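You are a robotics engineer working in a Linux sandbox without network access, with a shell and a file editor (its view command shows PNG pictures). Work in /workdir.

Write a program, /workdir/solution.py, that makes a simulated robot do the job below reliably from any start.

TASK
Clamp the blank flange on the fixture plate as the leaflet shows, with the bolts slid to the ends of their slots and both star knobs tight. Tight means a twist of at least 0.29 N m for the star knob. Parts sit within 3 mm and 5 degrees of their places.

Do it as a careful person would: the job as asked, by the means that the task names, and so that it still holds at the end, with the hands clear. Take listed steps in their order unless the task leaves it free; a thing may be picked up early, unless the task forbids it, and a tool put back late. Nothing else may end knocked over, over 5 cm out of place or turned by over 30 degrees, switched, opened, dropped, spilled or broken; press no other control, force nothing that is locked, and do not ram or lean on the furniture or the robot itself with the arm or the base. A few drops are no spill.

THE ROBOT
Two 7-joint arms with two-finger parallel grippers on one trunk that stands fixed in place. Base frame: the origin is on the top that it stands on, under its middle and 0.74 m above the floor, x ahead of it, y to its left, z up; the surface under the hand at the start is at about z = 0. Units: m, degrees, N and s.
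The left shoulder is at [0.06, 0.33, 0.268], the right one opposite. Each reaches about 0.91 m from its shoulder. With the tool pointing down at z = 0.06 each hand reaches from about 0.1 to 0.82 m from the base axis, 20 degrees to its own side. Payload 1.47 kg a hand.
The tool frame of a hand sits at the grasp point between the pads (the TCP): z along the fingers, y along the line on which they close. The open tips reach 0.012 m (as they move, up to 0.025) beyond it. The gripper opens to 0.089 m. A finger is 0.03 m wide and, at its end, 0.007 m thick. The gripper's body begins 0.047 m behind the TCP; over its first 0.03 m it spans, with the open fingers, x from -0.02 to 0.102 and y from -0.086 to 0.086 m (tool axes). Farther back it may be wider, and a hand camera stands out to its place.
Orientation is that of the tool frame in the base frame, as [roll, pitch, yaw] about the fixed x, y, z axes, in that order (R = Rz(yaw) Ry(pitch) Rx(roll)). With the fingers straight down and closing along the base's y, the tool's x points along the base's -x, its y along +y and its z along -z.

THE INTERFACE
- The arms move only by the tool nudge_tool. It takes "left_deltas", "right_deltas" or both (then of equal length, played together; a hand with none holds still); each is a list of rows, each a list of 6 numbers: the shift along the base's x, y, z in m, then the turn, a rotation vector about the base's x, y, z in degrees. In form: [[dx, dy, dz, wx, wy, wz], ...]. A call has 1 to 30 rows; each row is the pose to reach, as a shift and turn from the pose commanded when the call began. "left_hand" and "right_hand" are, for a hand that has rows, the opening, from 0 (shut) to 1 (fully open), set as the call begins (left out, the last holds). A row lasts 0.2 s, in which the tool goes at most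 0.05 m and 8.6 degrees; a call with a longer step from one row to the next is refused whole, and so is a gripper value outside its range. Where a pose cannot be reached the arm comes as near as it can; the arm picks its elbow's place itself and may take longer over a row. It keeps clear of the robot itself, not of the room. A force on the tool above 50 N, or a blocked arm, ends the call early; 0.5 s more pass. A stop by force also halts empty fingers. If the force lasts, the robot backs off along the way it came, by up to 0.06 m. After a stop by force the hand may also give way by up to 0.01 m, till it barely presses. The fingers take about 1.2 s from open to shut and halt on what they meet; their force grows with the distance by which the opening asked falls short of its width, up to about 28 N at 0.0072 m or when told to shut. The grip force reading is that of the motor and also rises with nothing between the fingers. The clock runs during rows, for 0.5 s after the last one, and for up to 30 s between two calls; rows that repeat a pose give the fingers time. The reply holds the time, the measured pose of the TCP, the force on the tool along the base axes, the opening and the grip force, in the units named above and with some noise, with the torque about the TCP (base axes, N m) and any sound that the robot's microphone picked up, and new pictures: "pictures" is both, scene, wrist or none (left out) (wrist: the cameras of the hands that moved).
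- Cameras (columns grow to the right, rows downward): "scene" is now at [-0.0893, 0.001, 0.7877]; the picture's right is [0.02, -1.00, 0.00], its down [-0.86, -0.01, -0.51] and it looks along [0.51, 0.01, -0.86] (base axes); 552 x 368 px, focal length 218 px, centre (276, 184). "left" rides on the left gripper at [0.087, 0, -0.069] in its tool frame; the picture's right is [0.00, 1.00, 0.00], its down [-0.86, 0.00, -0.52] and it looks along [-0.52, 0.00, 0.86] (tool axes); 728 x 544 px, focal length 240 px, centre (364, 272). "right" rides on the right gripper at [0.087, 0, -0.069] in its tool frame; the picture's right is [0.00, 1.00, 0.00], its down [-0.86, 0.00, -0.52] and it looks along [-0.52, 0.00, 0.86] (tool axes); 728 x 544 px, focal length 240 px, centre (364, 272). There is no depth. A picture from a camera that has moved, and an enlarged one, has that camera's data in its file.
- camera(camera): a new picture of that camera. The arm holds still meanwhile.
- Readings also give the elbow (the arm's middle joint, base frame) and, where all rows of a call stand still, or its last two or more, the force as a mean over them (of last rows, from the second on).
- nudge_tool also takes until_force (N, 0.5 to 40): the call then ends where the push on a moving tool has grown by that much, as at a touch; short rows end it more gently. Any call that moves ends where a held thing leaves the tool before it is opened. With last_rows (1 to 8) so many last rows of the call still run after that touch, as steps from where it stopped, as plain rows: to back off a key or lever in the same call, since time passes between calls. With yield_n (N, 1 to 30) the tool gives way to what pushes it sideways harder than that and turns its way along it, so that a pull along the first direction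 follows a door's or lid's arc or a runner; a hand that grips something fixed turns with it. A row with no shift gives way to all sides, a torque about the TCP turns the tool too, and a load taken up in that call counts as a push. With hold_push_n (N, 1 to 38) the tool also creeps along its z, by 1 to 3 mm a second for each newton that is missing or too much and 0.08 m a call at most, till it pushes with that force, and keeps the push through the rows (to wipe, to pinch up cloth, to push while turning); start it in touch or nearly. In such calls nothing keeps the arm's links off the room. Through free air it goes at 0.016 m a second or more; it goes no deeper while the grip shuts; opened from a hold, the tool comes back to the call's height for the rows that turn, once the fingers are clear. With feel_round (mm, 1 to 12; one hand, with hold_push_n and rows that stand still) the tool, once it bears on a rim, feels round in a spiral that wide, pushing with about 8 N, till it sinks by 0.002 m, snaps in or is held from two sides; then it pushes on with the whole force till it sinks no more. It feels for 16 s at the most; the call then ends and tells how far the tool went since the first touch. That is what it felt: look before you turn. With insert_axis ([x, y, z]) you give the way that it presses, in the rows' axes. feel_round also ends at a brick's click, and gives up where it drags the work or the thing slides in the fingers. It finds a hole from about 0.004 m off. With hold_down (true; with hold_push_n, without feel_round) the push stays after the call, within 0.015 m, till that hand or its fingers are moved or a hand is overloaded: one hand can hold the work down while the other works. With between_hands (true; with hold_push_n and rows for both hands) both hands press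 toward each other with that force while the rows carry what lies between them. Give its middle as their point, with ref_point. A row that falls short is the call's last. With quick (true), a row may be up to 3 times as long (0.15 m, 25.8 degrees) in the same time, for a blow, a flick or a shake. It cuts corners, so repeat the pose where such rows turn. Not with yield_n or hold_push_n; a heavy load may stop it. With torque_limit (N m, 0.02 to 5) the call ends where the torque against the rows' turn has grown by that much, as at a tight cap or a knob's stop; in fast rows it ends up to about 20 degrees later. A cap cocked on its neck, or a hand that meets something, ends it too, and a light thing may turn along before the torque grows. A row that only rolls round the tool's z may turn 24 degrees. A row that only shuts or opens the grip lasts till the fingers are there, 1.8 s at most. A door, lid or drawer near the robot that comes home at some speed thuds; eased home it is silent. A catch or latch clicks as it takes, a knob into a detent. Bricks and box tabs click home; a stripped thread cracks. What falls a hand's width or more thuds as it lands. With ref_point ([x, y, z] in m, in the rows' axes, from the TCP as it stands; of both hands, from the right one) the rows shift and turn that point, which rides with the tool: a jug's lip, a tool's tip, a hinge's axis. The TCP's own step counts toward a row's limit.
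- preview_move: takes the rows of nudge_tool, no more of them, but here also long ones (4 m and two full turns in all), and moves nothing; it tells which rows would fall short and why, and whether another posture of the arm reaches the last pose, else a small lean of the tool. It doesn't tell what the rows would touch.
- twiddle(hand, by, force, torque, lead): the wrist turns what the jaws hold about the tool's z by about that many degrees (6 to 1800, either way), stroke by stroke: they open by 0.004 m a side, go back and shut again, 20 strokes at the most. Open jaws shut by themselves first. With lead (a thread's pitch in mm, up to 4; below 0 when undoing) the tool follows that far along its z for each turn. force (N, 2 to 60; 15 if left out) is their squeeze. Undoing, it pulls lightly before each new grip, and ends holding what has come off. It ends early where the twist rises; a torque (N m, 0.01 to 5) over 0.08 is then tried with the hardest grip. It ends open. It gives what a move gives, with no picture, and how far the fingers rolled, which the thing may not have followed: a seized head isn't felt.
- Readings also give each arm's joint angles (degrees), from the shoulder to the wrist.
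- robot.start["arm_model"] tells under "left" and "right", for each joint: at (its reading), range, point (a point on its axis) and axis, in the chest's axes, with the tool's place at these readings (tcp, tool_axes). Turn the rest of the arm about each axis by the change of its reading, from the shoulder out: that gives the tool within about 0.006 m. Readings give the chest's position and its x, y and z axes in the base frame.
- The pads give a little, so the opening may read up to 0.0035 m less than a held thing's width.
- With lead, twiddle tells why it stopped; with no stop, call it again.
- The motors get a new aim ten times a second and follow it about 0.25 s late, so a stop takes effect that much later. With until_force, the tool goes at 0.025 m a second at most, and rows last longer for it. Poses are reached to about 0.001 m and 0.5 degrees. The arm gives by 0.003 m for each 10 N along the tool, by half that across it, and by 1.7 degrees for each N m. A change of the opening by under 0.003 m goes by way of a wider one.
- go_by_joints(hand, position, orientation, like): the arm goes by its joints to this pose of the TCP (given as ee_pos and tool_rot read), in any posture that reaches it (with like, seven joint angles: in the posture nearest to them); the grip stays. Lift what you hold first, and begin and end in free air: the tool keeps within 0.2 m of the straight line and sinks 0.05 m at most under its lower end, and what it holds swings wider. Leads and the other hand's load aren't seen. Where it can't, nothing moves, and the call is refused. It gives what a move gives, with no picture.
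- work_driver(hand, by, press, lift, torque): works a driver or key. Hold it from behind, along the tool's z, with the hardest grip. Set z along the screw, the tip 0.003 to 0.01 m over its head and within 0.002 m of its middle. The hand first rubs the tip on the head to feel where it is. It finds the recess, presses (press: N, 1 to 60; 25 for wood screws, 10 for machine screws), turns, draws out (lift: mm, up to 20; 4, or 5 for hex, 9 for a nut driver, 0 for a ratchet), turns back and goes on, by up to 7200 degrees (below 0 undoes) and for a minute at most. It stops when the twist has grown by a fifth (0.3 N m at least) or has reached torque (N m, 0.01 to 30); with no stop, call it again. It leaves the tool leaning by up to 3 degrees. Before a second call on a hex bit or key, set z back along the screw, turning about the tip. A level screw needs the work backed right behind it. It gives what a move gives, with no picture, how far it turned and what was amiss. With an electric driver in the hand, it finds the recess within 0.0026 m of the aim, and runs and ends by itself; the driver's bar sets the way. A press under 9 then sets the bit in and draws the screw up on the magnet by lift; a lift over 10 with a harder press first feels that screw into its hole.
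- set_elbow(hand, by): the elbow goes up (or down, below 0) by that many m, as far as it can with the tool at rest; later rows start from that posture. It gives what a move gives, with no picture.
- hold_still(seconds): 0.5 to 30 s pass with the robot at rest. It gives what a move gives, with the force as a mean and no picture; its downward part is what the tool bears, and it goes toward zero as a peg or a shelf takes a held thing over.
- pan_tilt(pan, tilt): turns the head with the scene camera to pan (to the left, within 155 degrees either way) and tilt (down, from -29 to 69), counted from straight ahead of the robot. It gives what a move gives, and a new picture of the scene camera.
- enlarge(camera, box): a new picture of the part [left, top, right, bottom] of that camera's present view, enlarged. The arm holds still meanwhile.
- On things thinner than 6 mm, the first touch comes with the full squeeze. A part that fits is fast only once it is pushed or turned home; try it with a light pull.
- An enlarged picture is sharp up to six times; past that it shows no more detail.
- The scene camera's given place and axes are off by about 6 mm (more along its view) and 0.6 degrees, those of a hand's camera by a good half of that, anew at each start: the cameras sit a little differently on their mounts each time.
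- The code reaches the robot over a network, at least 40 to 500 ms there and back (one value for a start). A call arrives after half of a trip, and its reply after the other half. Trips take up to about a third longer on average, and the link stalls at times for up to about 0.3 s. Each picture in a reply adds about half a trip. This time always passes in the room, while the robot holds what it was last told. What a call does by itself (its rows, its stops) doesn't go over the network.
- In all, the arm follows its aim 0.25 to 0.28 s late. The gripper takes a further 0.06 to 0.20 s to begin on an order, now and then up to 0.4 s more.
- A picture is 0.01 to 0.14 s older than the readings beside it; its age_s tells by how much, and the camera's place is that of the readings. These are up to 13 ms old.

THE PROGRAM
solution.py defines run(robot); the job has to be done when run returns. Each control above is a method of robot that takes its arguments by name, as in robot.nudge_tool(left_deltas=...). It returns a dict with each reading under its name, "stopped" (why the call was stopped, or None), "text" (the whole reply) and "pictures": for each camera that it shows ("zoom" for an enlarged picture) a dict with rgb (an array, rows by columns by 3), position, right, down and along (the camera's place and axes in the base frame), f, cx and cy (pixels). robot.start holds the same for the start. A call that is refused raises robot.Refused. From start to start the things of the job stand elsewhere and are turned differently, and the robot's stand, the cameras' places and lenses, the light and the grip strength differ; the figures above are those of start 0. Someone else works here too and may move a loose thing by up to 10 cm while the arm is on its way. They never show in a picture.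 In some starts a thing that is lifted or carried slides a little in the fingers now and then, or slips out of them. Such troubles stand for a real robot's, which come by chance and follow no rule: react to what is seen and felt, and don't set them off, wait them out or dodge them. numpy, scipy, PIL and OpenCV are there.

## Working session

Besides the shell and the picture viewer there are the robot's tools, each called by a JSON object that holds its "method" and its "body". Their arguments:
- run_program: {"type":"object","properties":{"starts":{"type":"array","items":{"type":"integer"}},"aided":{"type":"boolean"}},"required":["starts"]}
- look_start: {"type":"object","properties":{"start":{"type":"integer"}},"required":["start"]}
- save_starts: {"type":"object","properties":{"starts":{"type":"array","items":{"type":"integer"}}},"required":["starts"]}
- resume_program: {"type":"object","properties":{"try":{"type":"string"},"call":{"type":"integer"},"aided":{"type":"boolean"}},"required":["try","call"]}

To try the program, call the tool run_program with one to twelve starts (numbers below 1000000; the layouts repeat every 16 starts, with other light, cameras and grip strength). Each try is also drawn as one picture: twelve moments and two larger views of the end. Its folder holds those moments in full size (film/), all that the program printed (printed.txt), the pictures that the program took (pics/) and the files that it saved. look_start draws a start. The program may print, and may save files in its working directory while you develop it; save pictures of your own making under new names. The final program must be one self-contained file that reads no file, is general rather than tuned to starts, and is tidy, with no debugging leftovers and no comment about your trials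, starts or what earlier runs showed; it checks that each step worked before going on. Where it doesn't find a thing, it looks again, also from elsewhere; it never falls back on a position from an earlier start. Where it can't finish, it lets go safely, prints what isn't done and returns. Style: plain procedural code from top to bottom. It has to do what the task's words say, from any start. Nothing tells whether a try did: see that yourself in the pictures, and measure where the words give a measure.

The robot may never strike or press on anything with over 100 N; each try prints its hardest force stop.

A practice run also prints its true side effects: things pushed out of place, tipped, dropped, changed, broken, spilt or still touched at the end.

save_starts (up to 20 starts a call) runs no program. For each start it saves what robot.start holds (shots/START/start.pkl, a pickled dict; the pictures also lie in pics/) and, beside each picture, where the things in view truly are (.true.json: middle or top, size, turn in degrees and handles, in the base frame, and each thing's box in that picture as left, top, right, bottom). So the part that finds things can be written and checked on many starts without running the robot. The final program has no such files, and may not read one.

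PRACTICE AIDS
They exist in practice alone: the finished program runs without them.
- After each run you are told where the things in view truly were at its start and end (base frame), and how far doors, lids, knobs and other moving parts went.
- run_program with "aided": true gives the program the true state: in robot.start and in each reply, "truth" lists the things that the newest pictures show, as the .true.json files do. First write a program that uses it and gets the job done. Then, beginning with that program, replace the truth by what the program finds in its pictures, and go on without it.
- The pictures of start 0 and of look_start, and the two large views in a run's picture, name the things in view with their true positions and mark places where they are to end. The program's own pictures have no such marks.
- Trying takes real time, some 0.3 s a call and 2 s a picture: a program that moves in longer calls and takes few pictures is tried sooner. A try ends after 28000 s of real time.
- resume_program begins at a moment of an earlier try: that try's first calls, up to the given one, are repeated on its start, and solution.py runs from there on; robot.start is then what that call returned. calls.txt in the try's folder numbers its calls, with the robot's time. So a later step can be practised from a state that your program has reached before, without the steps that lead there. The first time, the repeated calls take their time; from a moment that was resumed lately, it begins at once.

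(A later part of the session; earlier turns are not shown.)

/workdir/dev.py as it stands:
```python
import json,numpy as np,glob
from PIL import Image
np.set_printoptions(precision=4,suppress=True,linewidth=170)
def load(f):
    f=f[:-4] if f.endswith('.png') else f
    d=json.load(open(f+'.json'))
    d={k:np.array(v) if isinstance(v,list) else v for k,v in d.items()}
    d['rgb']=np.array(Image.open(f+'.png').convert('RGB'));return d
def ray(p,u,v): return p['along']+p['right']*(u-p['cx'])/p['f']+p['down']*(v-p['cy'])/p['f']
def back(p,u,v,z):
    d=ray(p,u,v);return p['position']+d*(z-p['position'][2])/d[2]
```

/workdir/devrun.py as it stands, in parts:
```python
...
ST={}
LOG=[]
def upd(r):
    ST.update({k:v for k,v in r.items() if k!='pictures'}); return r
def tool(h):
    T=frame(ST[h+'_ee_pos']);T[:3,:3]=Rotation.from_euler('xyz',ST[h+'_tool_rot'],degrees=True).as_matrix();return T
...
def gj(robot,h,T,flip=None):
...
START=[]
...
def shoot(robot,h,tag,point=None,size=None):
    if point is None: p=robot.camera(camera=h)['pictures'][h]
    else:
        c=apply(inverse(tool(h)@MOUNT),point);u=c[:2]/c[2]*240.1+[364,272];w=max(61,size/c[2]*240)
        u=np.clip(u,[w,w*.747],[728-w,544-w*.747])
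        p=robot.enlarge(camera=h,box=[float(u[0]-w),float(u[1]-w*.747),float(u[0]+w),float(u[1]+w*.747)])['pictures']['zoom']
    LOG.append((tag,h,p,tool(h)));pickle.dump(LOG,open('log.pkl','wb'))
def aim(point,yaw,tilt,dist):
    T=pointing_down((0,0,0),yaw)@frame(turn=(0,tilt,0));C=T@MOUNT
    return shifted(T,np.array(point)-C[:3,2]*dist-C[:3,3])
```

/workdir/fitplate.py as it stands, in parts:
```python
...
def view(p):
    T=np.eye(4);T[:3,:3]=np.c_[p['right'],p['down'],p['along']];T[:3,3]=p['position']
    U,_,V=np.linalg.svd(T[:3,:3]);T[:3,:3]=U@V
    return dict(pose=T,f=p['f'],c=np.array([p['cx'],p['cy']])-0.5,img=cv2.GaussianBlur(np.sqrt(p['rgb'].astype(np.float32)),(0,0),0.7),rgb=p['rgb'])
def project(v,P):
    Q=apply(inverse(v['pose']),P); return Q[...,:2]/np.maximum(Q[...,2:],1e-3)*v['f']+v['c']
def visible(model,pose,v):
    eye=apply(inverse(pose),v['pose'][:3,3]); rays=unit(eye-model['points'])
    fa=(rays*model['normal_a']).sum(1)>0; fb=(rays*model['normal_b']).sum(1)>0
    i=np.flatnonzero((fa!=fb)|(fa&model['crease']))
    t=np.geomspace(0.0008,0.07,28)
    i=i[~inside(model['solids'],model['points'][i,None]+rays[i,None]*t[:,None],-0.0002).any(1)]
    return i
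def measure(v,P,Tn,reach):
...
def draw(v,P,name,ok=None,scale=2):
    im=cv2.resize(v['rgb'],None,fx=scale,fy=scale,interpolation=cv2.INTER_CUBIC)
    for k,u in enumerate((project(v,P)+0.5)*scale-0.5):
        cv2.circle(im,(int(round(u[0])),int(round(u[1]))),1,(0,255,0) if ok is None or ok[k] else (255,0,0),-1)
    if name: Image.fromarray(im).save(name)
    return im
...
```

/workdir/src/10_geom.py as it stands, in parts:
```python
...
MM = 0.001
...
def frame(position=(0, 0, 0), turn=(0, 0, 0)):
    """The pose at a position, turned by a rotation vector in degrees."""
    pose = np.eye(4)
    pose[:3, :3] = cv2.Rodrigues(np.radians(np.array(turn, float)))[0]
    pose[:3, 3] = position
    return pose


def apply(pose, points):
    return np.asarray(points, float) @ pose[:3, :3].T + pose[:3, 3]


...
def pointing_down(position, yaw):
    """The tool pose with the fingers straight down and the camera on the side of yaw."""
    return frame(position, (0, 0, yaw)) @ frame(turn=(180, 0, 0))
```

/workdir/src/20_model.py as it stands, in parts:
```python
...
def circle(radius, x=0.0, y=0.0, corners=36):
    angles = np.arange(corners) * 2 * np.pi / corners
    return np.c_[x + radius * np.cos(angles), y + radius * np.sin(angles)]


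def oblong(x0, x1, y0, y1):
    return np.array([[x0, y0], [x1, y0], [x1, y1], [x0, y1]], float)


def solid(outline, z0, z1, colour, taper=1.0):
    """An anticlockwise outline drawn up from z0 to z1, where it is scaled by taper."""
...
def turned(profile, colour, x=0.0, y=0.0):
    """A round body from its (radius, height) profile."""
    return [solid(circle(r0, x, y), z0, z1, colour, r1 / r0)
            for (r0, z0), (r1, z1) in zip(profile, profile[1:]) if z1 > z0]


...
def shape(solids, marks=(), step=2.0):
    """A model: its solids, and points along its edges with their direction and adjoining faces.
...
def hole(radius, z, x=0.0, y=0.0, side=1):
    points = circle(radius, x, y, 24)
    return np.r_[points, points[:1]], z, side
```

```bash
cd /workdir; cat > fit3.py <<'E'
from fitplate import *
import pickle,sys
L=pickle.load(open('runs/006_start0/log.pkl','rb'))
MOUNT=frame((0.087,0,-0.069));MOUNT[:3,:3]=np.array([[0,1,0],[-0.8557,0,-0.5175],[-0.5175,0,0.8557]]).T
x=np.load('cal0tool.npy')
def views(tag):
    V=[]
    for t,h,p,T in L:
        if t==tag:
            v=view(p);k=6*(h=='left');v['pose']=T@MOUNT@frame(x[k:k+3]*MM,x[k+3:k+6]);V.append(v)
    return V
def star(R,r,p):
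    a=np.arange(72)*2*np.pi/72;rad=r+(R-r)*((1+np.cos(6*a))/2)**p
    return np.c_[rad*np.cos(a),rad*np.sin(a)]
M={
'bolt':(lambda d:shape([solid(oblong(-d['a'],d['a'],-d['a'],d['a']),0,d['h'],'d')]+turned([(d['r'],d['h']),(d['r'],d['t']),(d['r2'],d['t']),(d['r2'],d['c']),(d['r3'],d['top'])],'m')),dict(a=12,h=7,r=5.8,t=58,r2=6,c=76,r3=5,top=78),(0.377,-0.215,136)),
'post':(lambda d:shape(turned([(d['r0'],0),(d['r0'],d['z0']),(d['r'],d['z0']),(d['r'],d['z1']),(d['rp'],d['z1']),(d['rp'],d['zc']),(d['rt'],d['top'])],'m')),dict(r0=5.5,z0=12,r=12,z1=31,rp=4,zc=38,rt=2.5,top=40),(0.369,0.296,0)),
'plug':(lambda d:shape(turned([(d['r0'],0),(d['r0'],d['z0']),(d['r'],d['z0']),(d['r'],d['z1']),(d['rt'],d['top'])],'m')),dict(r0=10,z0=14,r=15,z1=43,rt=12.5,top=46),(0.177,0.086,0)),
'flange':(lambda d:shape(turned([(d['R'],0),(d['R'],d['z0']),(d['r'],d['z0']),(d['r'],d['top'])],'m'),[hole(d['b'],d['top'])]),dict(R=65,z0=10,r=23,top=32,b=16),(0.459,0.442,0)),
'washer':(lambda d:shape(turned([(d['R'],0),(d['R'],d['top'])],'m'),[hole(d['b'],d['top'])]),dict(R=14,top=8,b=7.3),(0.509,-0.327,0)),
'strap':(lambda d:shape([solid([[-d['L'],-d['w']],[d['n'],-d['w']],[d['L'],-d['nw']],[d['L'],d['nw']],[d['n'],d['w']],[-d['L'],d['w']]],0,d['top'],'d')],[hole(d['r1'],d['top'],d['x1']),hole(d['r2'],d['top'],d['x2'])]),dict(L=44.5,w=14,n=26,nw=8,top=14,r1=7.5,x1=9,r2=5,x2=-32),(0.363,-0.321,5)),
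'knob':(lambda d:shape(turned([(d['h'],0),(d['h'],d['z0'])],'m')+[solid(star(d['R'],d['r'],d['p']),d['z0'],d['top'],'r')]),dict(h=11,z0=16,R=25,r=19.5,p=1,top=30),(0.17,-0.248,35)),
}
ims=[]
for name in sys.argv[1:]:
    mk,d,(px,py,yaw)=M[name];V=views(name);keys=list(d);y=np.r_[px*1000,py*1000,yaw,list(d.values())].astype(float);y0=y.copy()
    def pts(y):
        m=mk(dict(zip(keys,y[3:])));F=frame((y[0]*MM,y[1]*MM,0),(0,0,y[2]));return m,F
    for it,reach in enumerate((14,10,8,6,5,4,4)):
        m,F=pts(y);I=[visible(m,F,v) for v in V];Ms=[measure(v,apply(F,m['points'][i]),m['tangents'][i]@F[:3,:3].T,reach) for v,i in zip(V,I)]
        def res(y):
            m,F=pts(y);return np.concatenate([((project(v,apply(F,m['points'][i]))-q)*n).sum(1)[ok] for v,i,(q,n,ok) in zip(V,I,Ms)])
        r=res(y);J=np.array([(res(y+e*1e-5)-r)/1e-5 for e in np.eye(len(y))]).T;dy=np.zeros(len(y))
        J[np.abs(J)>100]=0
        for k in range(8):
            w=1/(1+((r+J@dy)/(reach/5))**2)
            dy=-np.linalg.solve(J.T@(J*w[:,None])+np.diag(np.r_[0.01,0.01,0.1,np.full(len(keys),1e4 if it<1 else 5)]),J.T@(w*r))
        y+=dy
    print(name,y[:3],{k:round(float(v),2) for k,v in zip(keys,y[3:])},np.median(np.abs(r)))
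    m,F=pts(y)
    for v in V: ims.append(draw(v,apply(F,m['points'][visible(m,F,v)]),None,scale=1)[20:524,114:614])
Image.fromarray(np.concatenate([np.concatenate(ims[i:i+3],1) for i in range(0,len(ims),3)])).save('pics/m.png')
E
python3 fit3.py strap knob washer flange; python3 fit3.py bolt post plug
```

```text
strap [ 363.1757 -321.0531    5.2079] {'L': 44.53, 'w': 13.98, 'n': 28.45, 'nw': 7.97, 'top': 13.89, 'r1': 7.76, 'x1': 8.52, 'r2': 4.7, 'x2': -31.72} 0.38236271589857246
knob [ 170.6602 -247.8955   35.1492] {'h': 11.76, 'z0': 17.04, 'R': 24.85, 'r': 18.83, 'p': 1.07, 'top': 28.99} 0.8044578283998285
washer [ 508.5748 -326.7511    3.948 ] {'R': 13.61, 'top': 8.11, 'b': 7.51} 0.48319378914121525
flange [458.6881 441.9146   1.4537] {'R': 65.09, 'z0': 9.96, 'r': 23.97, 'top': 31.94, 'b': 15.2} 0.8455300182043602Traceback (most recent call last):
  File "/workdir/fit3.py", line 33, in <module>
    r=res(y);J=np.array([(res(y+e*1e-5)-r)/1e-5 for e in np.eye(len(y))]).T;dy=np.zeros(len(y))
                          ~~~^^^^^^^^^^
  File "/workdir/fit3.py", line 32, in res
    m,F=pts(y);return np.concatenate([((project(v,apply(F,m['points'][i]))-q)*n).sum(1)[ok] for v,i,(q,n,ok) in zip(V,I,Ms)])
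                                                          ~~~~~~~~~~~^^^
IndexError: index 1588 is out of bounds for axis 0 with size 1588
```

View /workdir/pics/m.png

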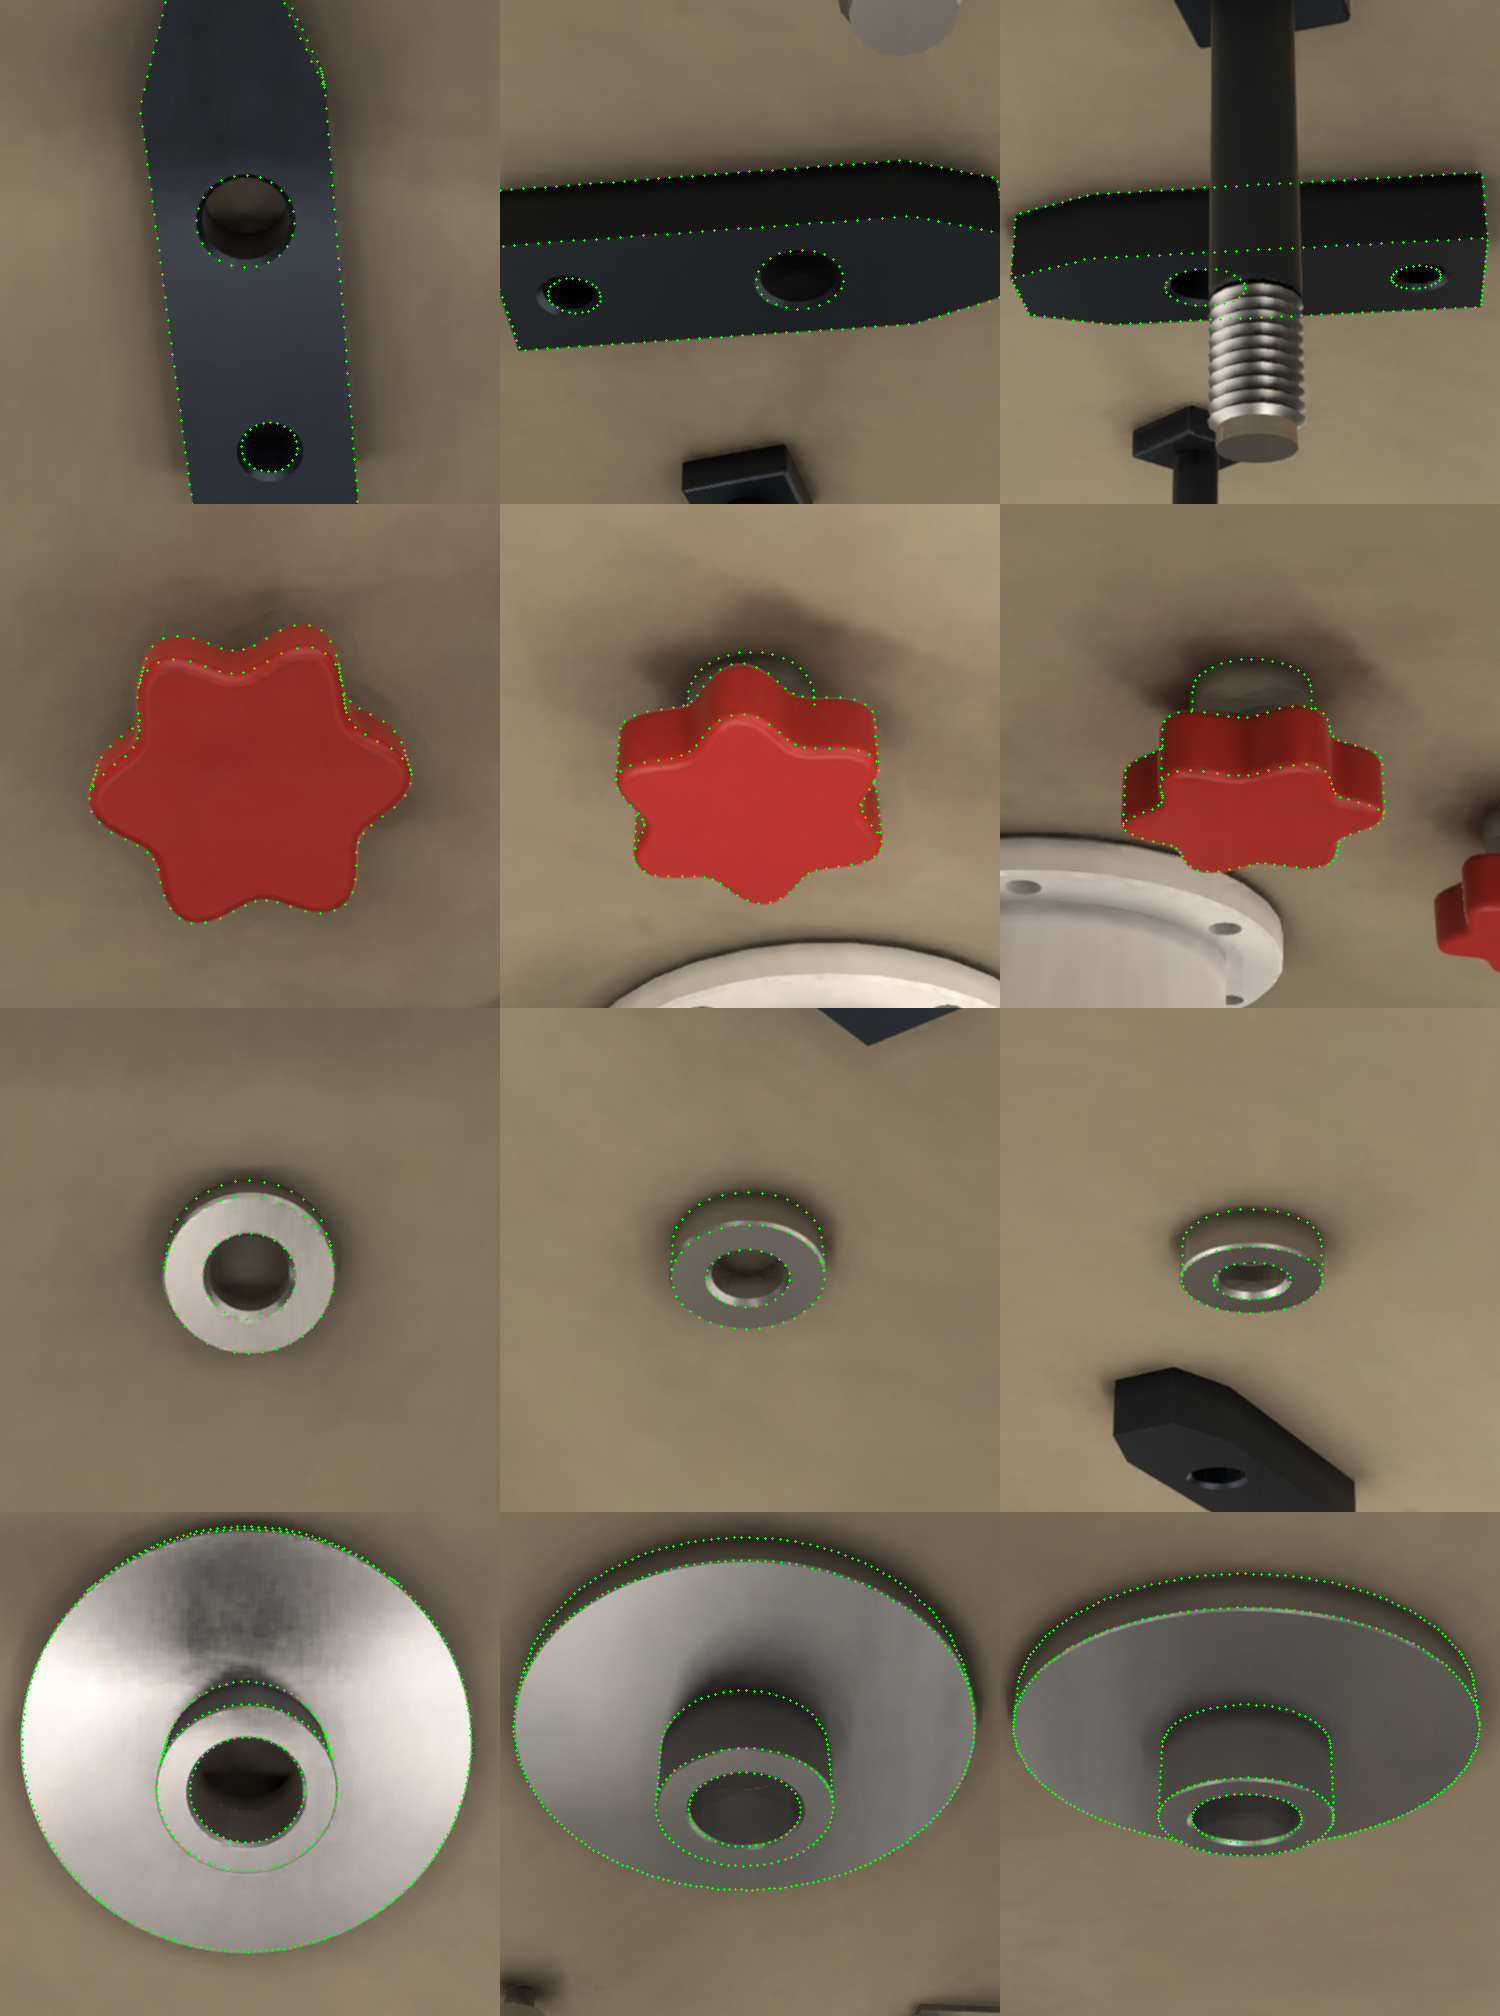

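```bash
cd /workdir; sed -i "s/y0=y.copy()/y+=np.random.rand(len(y))*0.02/" fit3.py; python3 fit3.py bolt post plug
```

```text
bolt [ 377.5952 -214.35    136.4563] {'a': 11.67, 'h': 7.56, 'r': 5.76, 't': 58.3, 'r2': 5.84, 'c': 76.03, 'r3': 4.99, 'top': 77.89} 0.747742131350227
post [368.5832 296.4471   5.7689] {'r0': 5.86, 'z0': 12.45, 'r': 11.53, 'z1': 32.57, 'rp': 3.96, 'zc': 39.09, 'rt': 2.24, 'top': 40.84} 1.0363741926798475
plug [176.8643  86.0377  -7.4647] {'r0': 9.06, 'z0': 14.12, 'r': 14.78, 'z1': 43.78, 'rt': 12.88, 'top': 45.98} 0.761617369947098
```

View /workdir/pics/m.png

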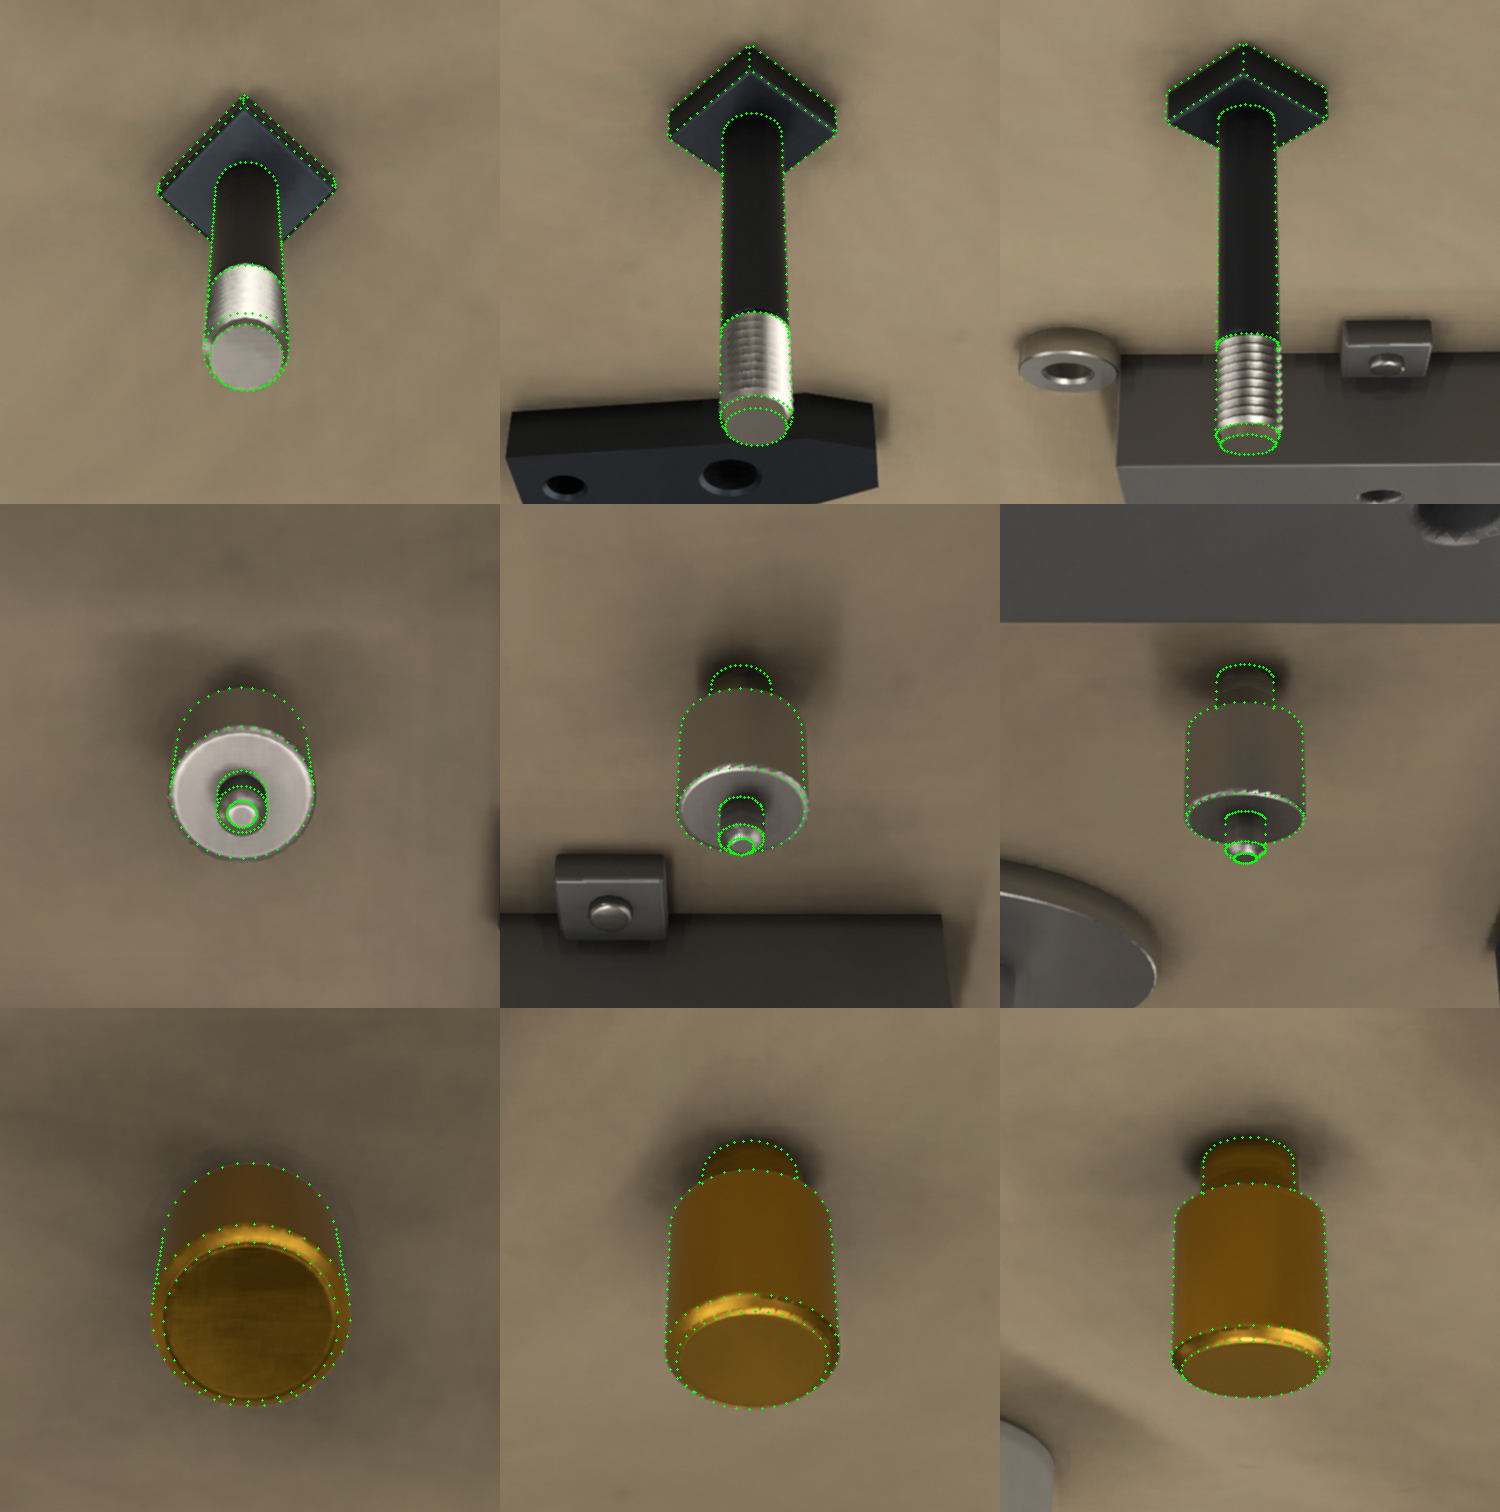

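```bash
cd /workdir; cat src/10_geom.py src/40_kin.py devrun.py - > solution.py <<'E'
def run(robot):
    upd(robot.start);START.append(robot.start)
    gj(robot,'left',pointing_down((0.3,0.5,0.3),0));gj(robot,'right',pointing_down((0.3,-0.35,0.3),0))
    c=np.array([0.3,0.12,0.33])
    gj(robot,'right',aim(c,-90,-50,0.36))
    for yaw in (0,90):
        gj(robot,'left',pointing_down((0.3,0.12,0.27),yaw))
        for o in (1,0.45):
            upd(robot.nudge_tool(left_deltas=[[0]*6],left_hand=o))
            shoot(robot,'right','grip',c,0.2);LOG.append(('ref','left',ST['left_gripper_width'],tool('left')))
    gj(robot,'left',pointing_down((0.15,0.68,0.3),75))
    gj(robot,'right',aim([0.56,-0.1,0.1],-90,-25,0.4));shoot(robot,'right','leaf')
    gj(robot,'right',aim([0.03,0,0.1],-80,-35,0.36));shoot(robot,'right','mast')
    def probe(h,xy,z0,yaws):
        for yaw in yaws:
            T=pointing_down((*xy,0.15),yaw)
            if gj(robot,h,T):
                print('   ',h,xy,yaw,robot.preview_move(**{h+'_deltas':[[0,0,z0-0.15,0,0,0]]})['text'])
        gj(robot,h,pointing_down((0.3,0.4 if h=='left' else -0.4,0.25),0))
        gj(robot,h,pointing_down((0.15,0.68,0.3),75) if h=='left' else pointing_down((0.15,-0.68,0.3),-75))
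    probe('right',(0.09,0.02),0.027,(0,60,-60))
    probe('right',(0.15,0.23),0.05,(-45,-90,0,-135))
    gj(robot,'left',pointing_down((0.3,0.2,0.25),0))
    probe('left',(0.15,-0.34),0.027,(0,30,-30,-60,60))
    for xy,yaws in (((0.15,-0.43),(-48,10,-110)),((0.15,-0.34),(0,40,-40))):
      for yaw in yaws:
        T=pointing_down((*xy,0.15),yaw)
        if gj(robot,'right',T,True): print('   ',xy,yaw,robot.preview_move(right_deltas=[[0,0,-0.12,0,0,0]])['text'])
    pickle.dump(LOG,open('log.pkl','wb'))
E
```

```text
(no output)
```

{"method": "run_program", "body": {"starts": [3]}}

```text
start 3: the program ran to its end; ended at 69 s after 49 calls; force stops 0; side effects: none; picture: runs/007_start3/film.png
truly, at the start (base frame, m): centring plug middle [0.155, 0.232, 0.023], turned -92.0 degrees; blank flange middle [0.402, 0.215, 0.016], turned -177.0 degrees; heel post middle [0.333, 0.379, 0.02], turned -75.0 degrees; slot bolt middle [0.106, -0.088, 0.039], turned -41.0 degrees; clamp strap middle [0.377, -0.438, 0.007], turned 45.0 degrees; thick washer middle [0.152, -0.338, 0.004], turned 96.0 degrees; heel post middle [0.163, 0.084, 0.02], turned -61.0 degrees; slot bolt middle [0.34, -0.35, 0.039], turned 41.0 degrees; clamp strap middle [0.226, -0.34, 0.007], turned 95.0 degrees; thick washer middle [0.195, -0.199, 0.004], turned -44.0 degrees; star knob middle [0.151, -0.426, 0.015], turned 51.0 degrees; star knob middle [0.345, -0.271, 0.015], turned -93.0 degrees; leaflet middle [0.544, -0.087, 0.133], turned -87.0 degrees; pin holder middle [0.265, 0.27, 0.011], turned -90.0 degrees
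truly, at the end (base frame, m): centring plug middle [0.155, 0.232, 0.023], turned -92.0 degrees; blank flange middle [0.402, 0.215, 0.016], turned -177.0 degrees; heel post middle [0.333, 0.379, 0.02], turned -75.0 degrees; slot bolt middle [0.106, -0.088, 0.039], turned -41.0 degrees; clamp strap middle [0.377, -0.438, 0.007], turned 45.0 degrees; thick washer middle [0.152, -0.338, 0.004], turned 96.0 degrees; heel post middle [0.163, 0.084, 0.02], turned -61.0 degrees; slot bolt middle [0.34, -0.35, 0.039], turned 41.0 degrees; clamp strap middle [0.226, -0.34, 0.007], turned 95.0 degrees; thick washer middle [0.195, -0.199, 0.004], turned -44.0 degrees; star knob middle [0.151, -0.426, 0.015], turned 51.0 degrees; star knob middle [0.345, -0.271, 0.015], turned -93.0 degrees
 s err [ 0.6  0.  -0.3] [-0.1 -0.1 -0.1] [-16. -47.  -0. 151.  -0.  75. -16.] [-16.0, -46.6, -0.1, 151.2, -0.2, 75.3, -15.9] None
gj right 1.9 s err [-0.9 -1.   0.2] [ 0.3 -0.  -0.2] [-74. -23.  -1. 128.  -1.  75.   0.] [-71.7, -22.5, -3.4, 127.1, -1.2, 75.7, 0.6] None
gj left 2.7 s err [-0.1 -0.6  0.2] [ 0.3 -0.1  0. ] [ 28. -41.   1. 148.   0.  73.  28.] [26.5, -41.1, 1.9, 148.1, 0.9, 73.0, 27.6] None
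refused [ 0.15 -0.34  0.15] [80. 47.  5. 61. -4. 72. 84.] it found no way there; nothing moved
refused [ 0.15 -0.34  0.15] [ 83.  47.  -1.  61.   1.  72. 112.] it found no way there; nothing moved
refused [ 0.15 -0.34  0.15] [83. 47. -1. 61.  1. 72. 52.] it found no way there; nothing moved
refused [ 0.15 -0.34  0.15] [80. 47.  5. 61. -4. 72. 24.] it found no way there; nothing moved
refused [ 0.15 -0.34  0.15] [ 80.  47.   5.  61.  -4.  72. 144.] it found no way there; nothing moved
gj left 2.0 s err [-0.5  0.2 -0.1] [-0.1 -0.1  0.1] [-16. -47.  -0. 151.  -0.  75. -16.] [-15.8, -46.8, -0.5, 151.2, -0.2, 75.5, -16.0] None
gj left 2.6 s err [ 1.4 -0.7 -0.4] [0.2 0.  0. ] [-74. -23.  -2. 128.  -1.  75.  -0.] [-71.4, -23.2, -3.2, 127.8, -1.4, 75.1, 1.0] None
gj right 4.3 s err [ 0.1 -0.3  0.3] [-0.1 -0.1 -0.1] [  -1.  -39.  -28.  161.  159.  -57. -144.] [1.9, -40.4, -29.5, 161.0, 157.6, -57.3, -140.9] None
    (0.15, -0.43) -48 every row is in reach
gj right 6.7 s err [-0.2 -0.7  0.1] [0.1 0.1 0.2] [  1. -40. -29. 161. 158. -57. 160.] [-1.3, -38.8, -28.2, 160.6, 159.3, -56.6, 157.7] None
    (0.15, -0.43) 10 right hand would fall short: row 1 (row 1: the arm would meet the robot's body; short by 0.077 m and 0.0 degrees; no clear posture reaches the last pose from here; it does with the tool turned by [15.0, 3.0, 0.0] degrees about the base axes)
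gj right 5.5 s err [-0.1 -0.7  0. ] [ 0.1  0.1 -0.3] [  1. -40. -29. 161. 158. -57. -80.] [2.6, -40.3, -30.4, 160.9, 157.3, -57.5, -78.5] None
    (0.15, -0.43) -110 right hand would fall short: row 1 (row 1: the arm would meet the robot's body; short by 0.069 m and 0.0 degrees; no clear posture reaches the last pose from here; it does with the tool turned by [5.0, 14.0, 0.0] degrees about the base axes)
refused [ 0.15 -0.34  0.15] [ -27.  -45.   10.  167. -172.  -58.  156.] it found no way there; nothing moved
refused [ 0.15 -0.34  0.15] [ 15. -45. -10. 167. 172. -58. 152.] it found no way there; nothing moved
refused [ 0.15 -0.34  0.15] [  15.  -45.  -10.  167.  172.  -58. -128.] it found no way there; nothing moved
```

```bash
cd /workdir; cut -c1-300 runs/007_start3/printed.txt | grep -v "^gj.*None$"; python3 - <<'E'
import pickle
from fitplate import *
L=pickle.load(open('/workdir/runs/007_start3/log.pkl','rb'))
ims=[]
for k,l in enumerate(L):
    if l[0]=='ref': continue
    v=view(l[2]);im=v['rgb'].copy()
    if l[0]=='grip':
        T=L[k+1][3];ax=0 if k<4 else 1
        for a in range(-120,121,20):
            for z in range(-160,41,20):
                p=np.zeros(3);p[ax]=a*MM;p[2]=z*MM;u=project(v,apply(T,p));cv2.circle(im,tuple(u.round().astype(int).tolist()),2 if a==0 or z==0 else 1,(255,0,0) if a==0 or z==0 else (0,255,0),-1)
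    ims.append(im)
Image.fromarray(np.concatenate([np.concatenate(ims[i:i+2],1) for i in range(0,6,2)])).save('pics/m.png')
E
```

```text
refused [ 0.06787517 -0.21480074  0.23963064] [ -65. -102.   -0.  166.   17.  150.   28.] it found no way there; nothing moved
    right (0.09, 0.02) 0 every row is in reach
    right (0.09, 0.02) 60 right hand would fall short: row 1 (row 1: the arm would meet the robot's body; short by 0.036 m and 0.0 degrees; no clear posture reaches the last pose from here)
    right (0.09, 0.02) -60 right hand would fall short: row 1 (row 1: the arm would meet the robot's body; short by 0.037 m and 0.0 degrees; no clear posture reaches the last pose from here)
refused [0.15 0.23 0.15] [ 75.  23.   7. 100.  -3.  57. 128.] it found no way there; nothing moved
refused [0.15 0.23 0.15] [109.  26. -33. 100.  17.  59. 160.] it found no way there; nothing moved
refused [0.15 0.23 0.15] [ 83.  23.  -3. 100.   1.  57.  80.] it found no way there; nothing moved
refused [0.15 0.23 0.15] [  80.   23.    0.  100.   -0.   57. -144.] it found no way there; nothing moved
refused [ 0.15 -0.34  0.15] [80. 47.  5. 61. -4. 72. 84.] it found no way there; nothing moved
refused [ 0.15 -0.34  0.15] [ 83.  47.  -1.  61.   1.  72. 112.] it found no way there; nothing moved
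refused [ 0.15 -0.34  0.15] [83. 47. -1. 61.  1. 72. 52.] it found no way there; nothing moved
refused [ 0.15 -0.34  0.15] [80. 47.  5. 61. -4. 72. 24.] it found no way there; nothing moved
refused [ 0.15 -0.34  0.15] [ 80.  47.   5.  61.  -4.  72. 144.] it found no way there; nothing moved
    (0.15, -0.43) -48 every row is in reach
    (0.15, -0.43) 10 right hand would fall short: row 1 (row 1: the arm would meet the robot's body; short by 0.077 m and 0.0 degrees; no clear posture reaches the last pose from here; it does with the tool turned by [15.0, 3.0, 0.0] degrees about the base axes)
    (0.15, -0.43) -110 right hand would fall short: row 1 (row 1: the arm would meet the robot's body; short by 0.069 m and 0.0 degrees; no clear posture reaches the last pose from here; it does with the tool turned by [5.0, 14.0, 0.0] degrees about the base axes)
refused [ 0.15 -0.34  0.15] [ -27.  -45.   10.  167. -172.  -58.  156.] it found no way there; nothing moved
refused [ 0.15 -0.34  0.15] [ 15. -45. -10. 167. 172. -58. 152.] it found no way there; nothing moved
refused [ 0.15 -0.34  0.15] [  15.  -45.  -10.  167.  172.  -58. -128.] it found no way there; nothing moved
```

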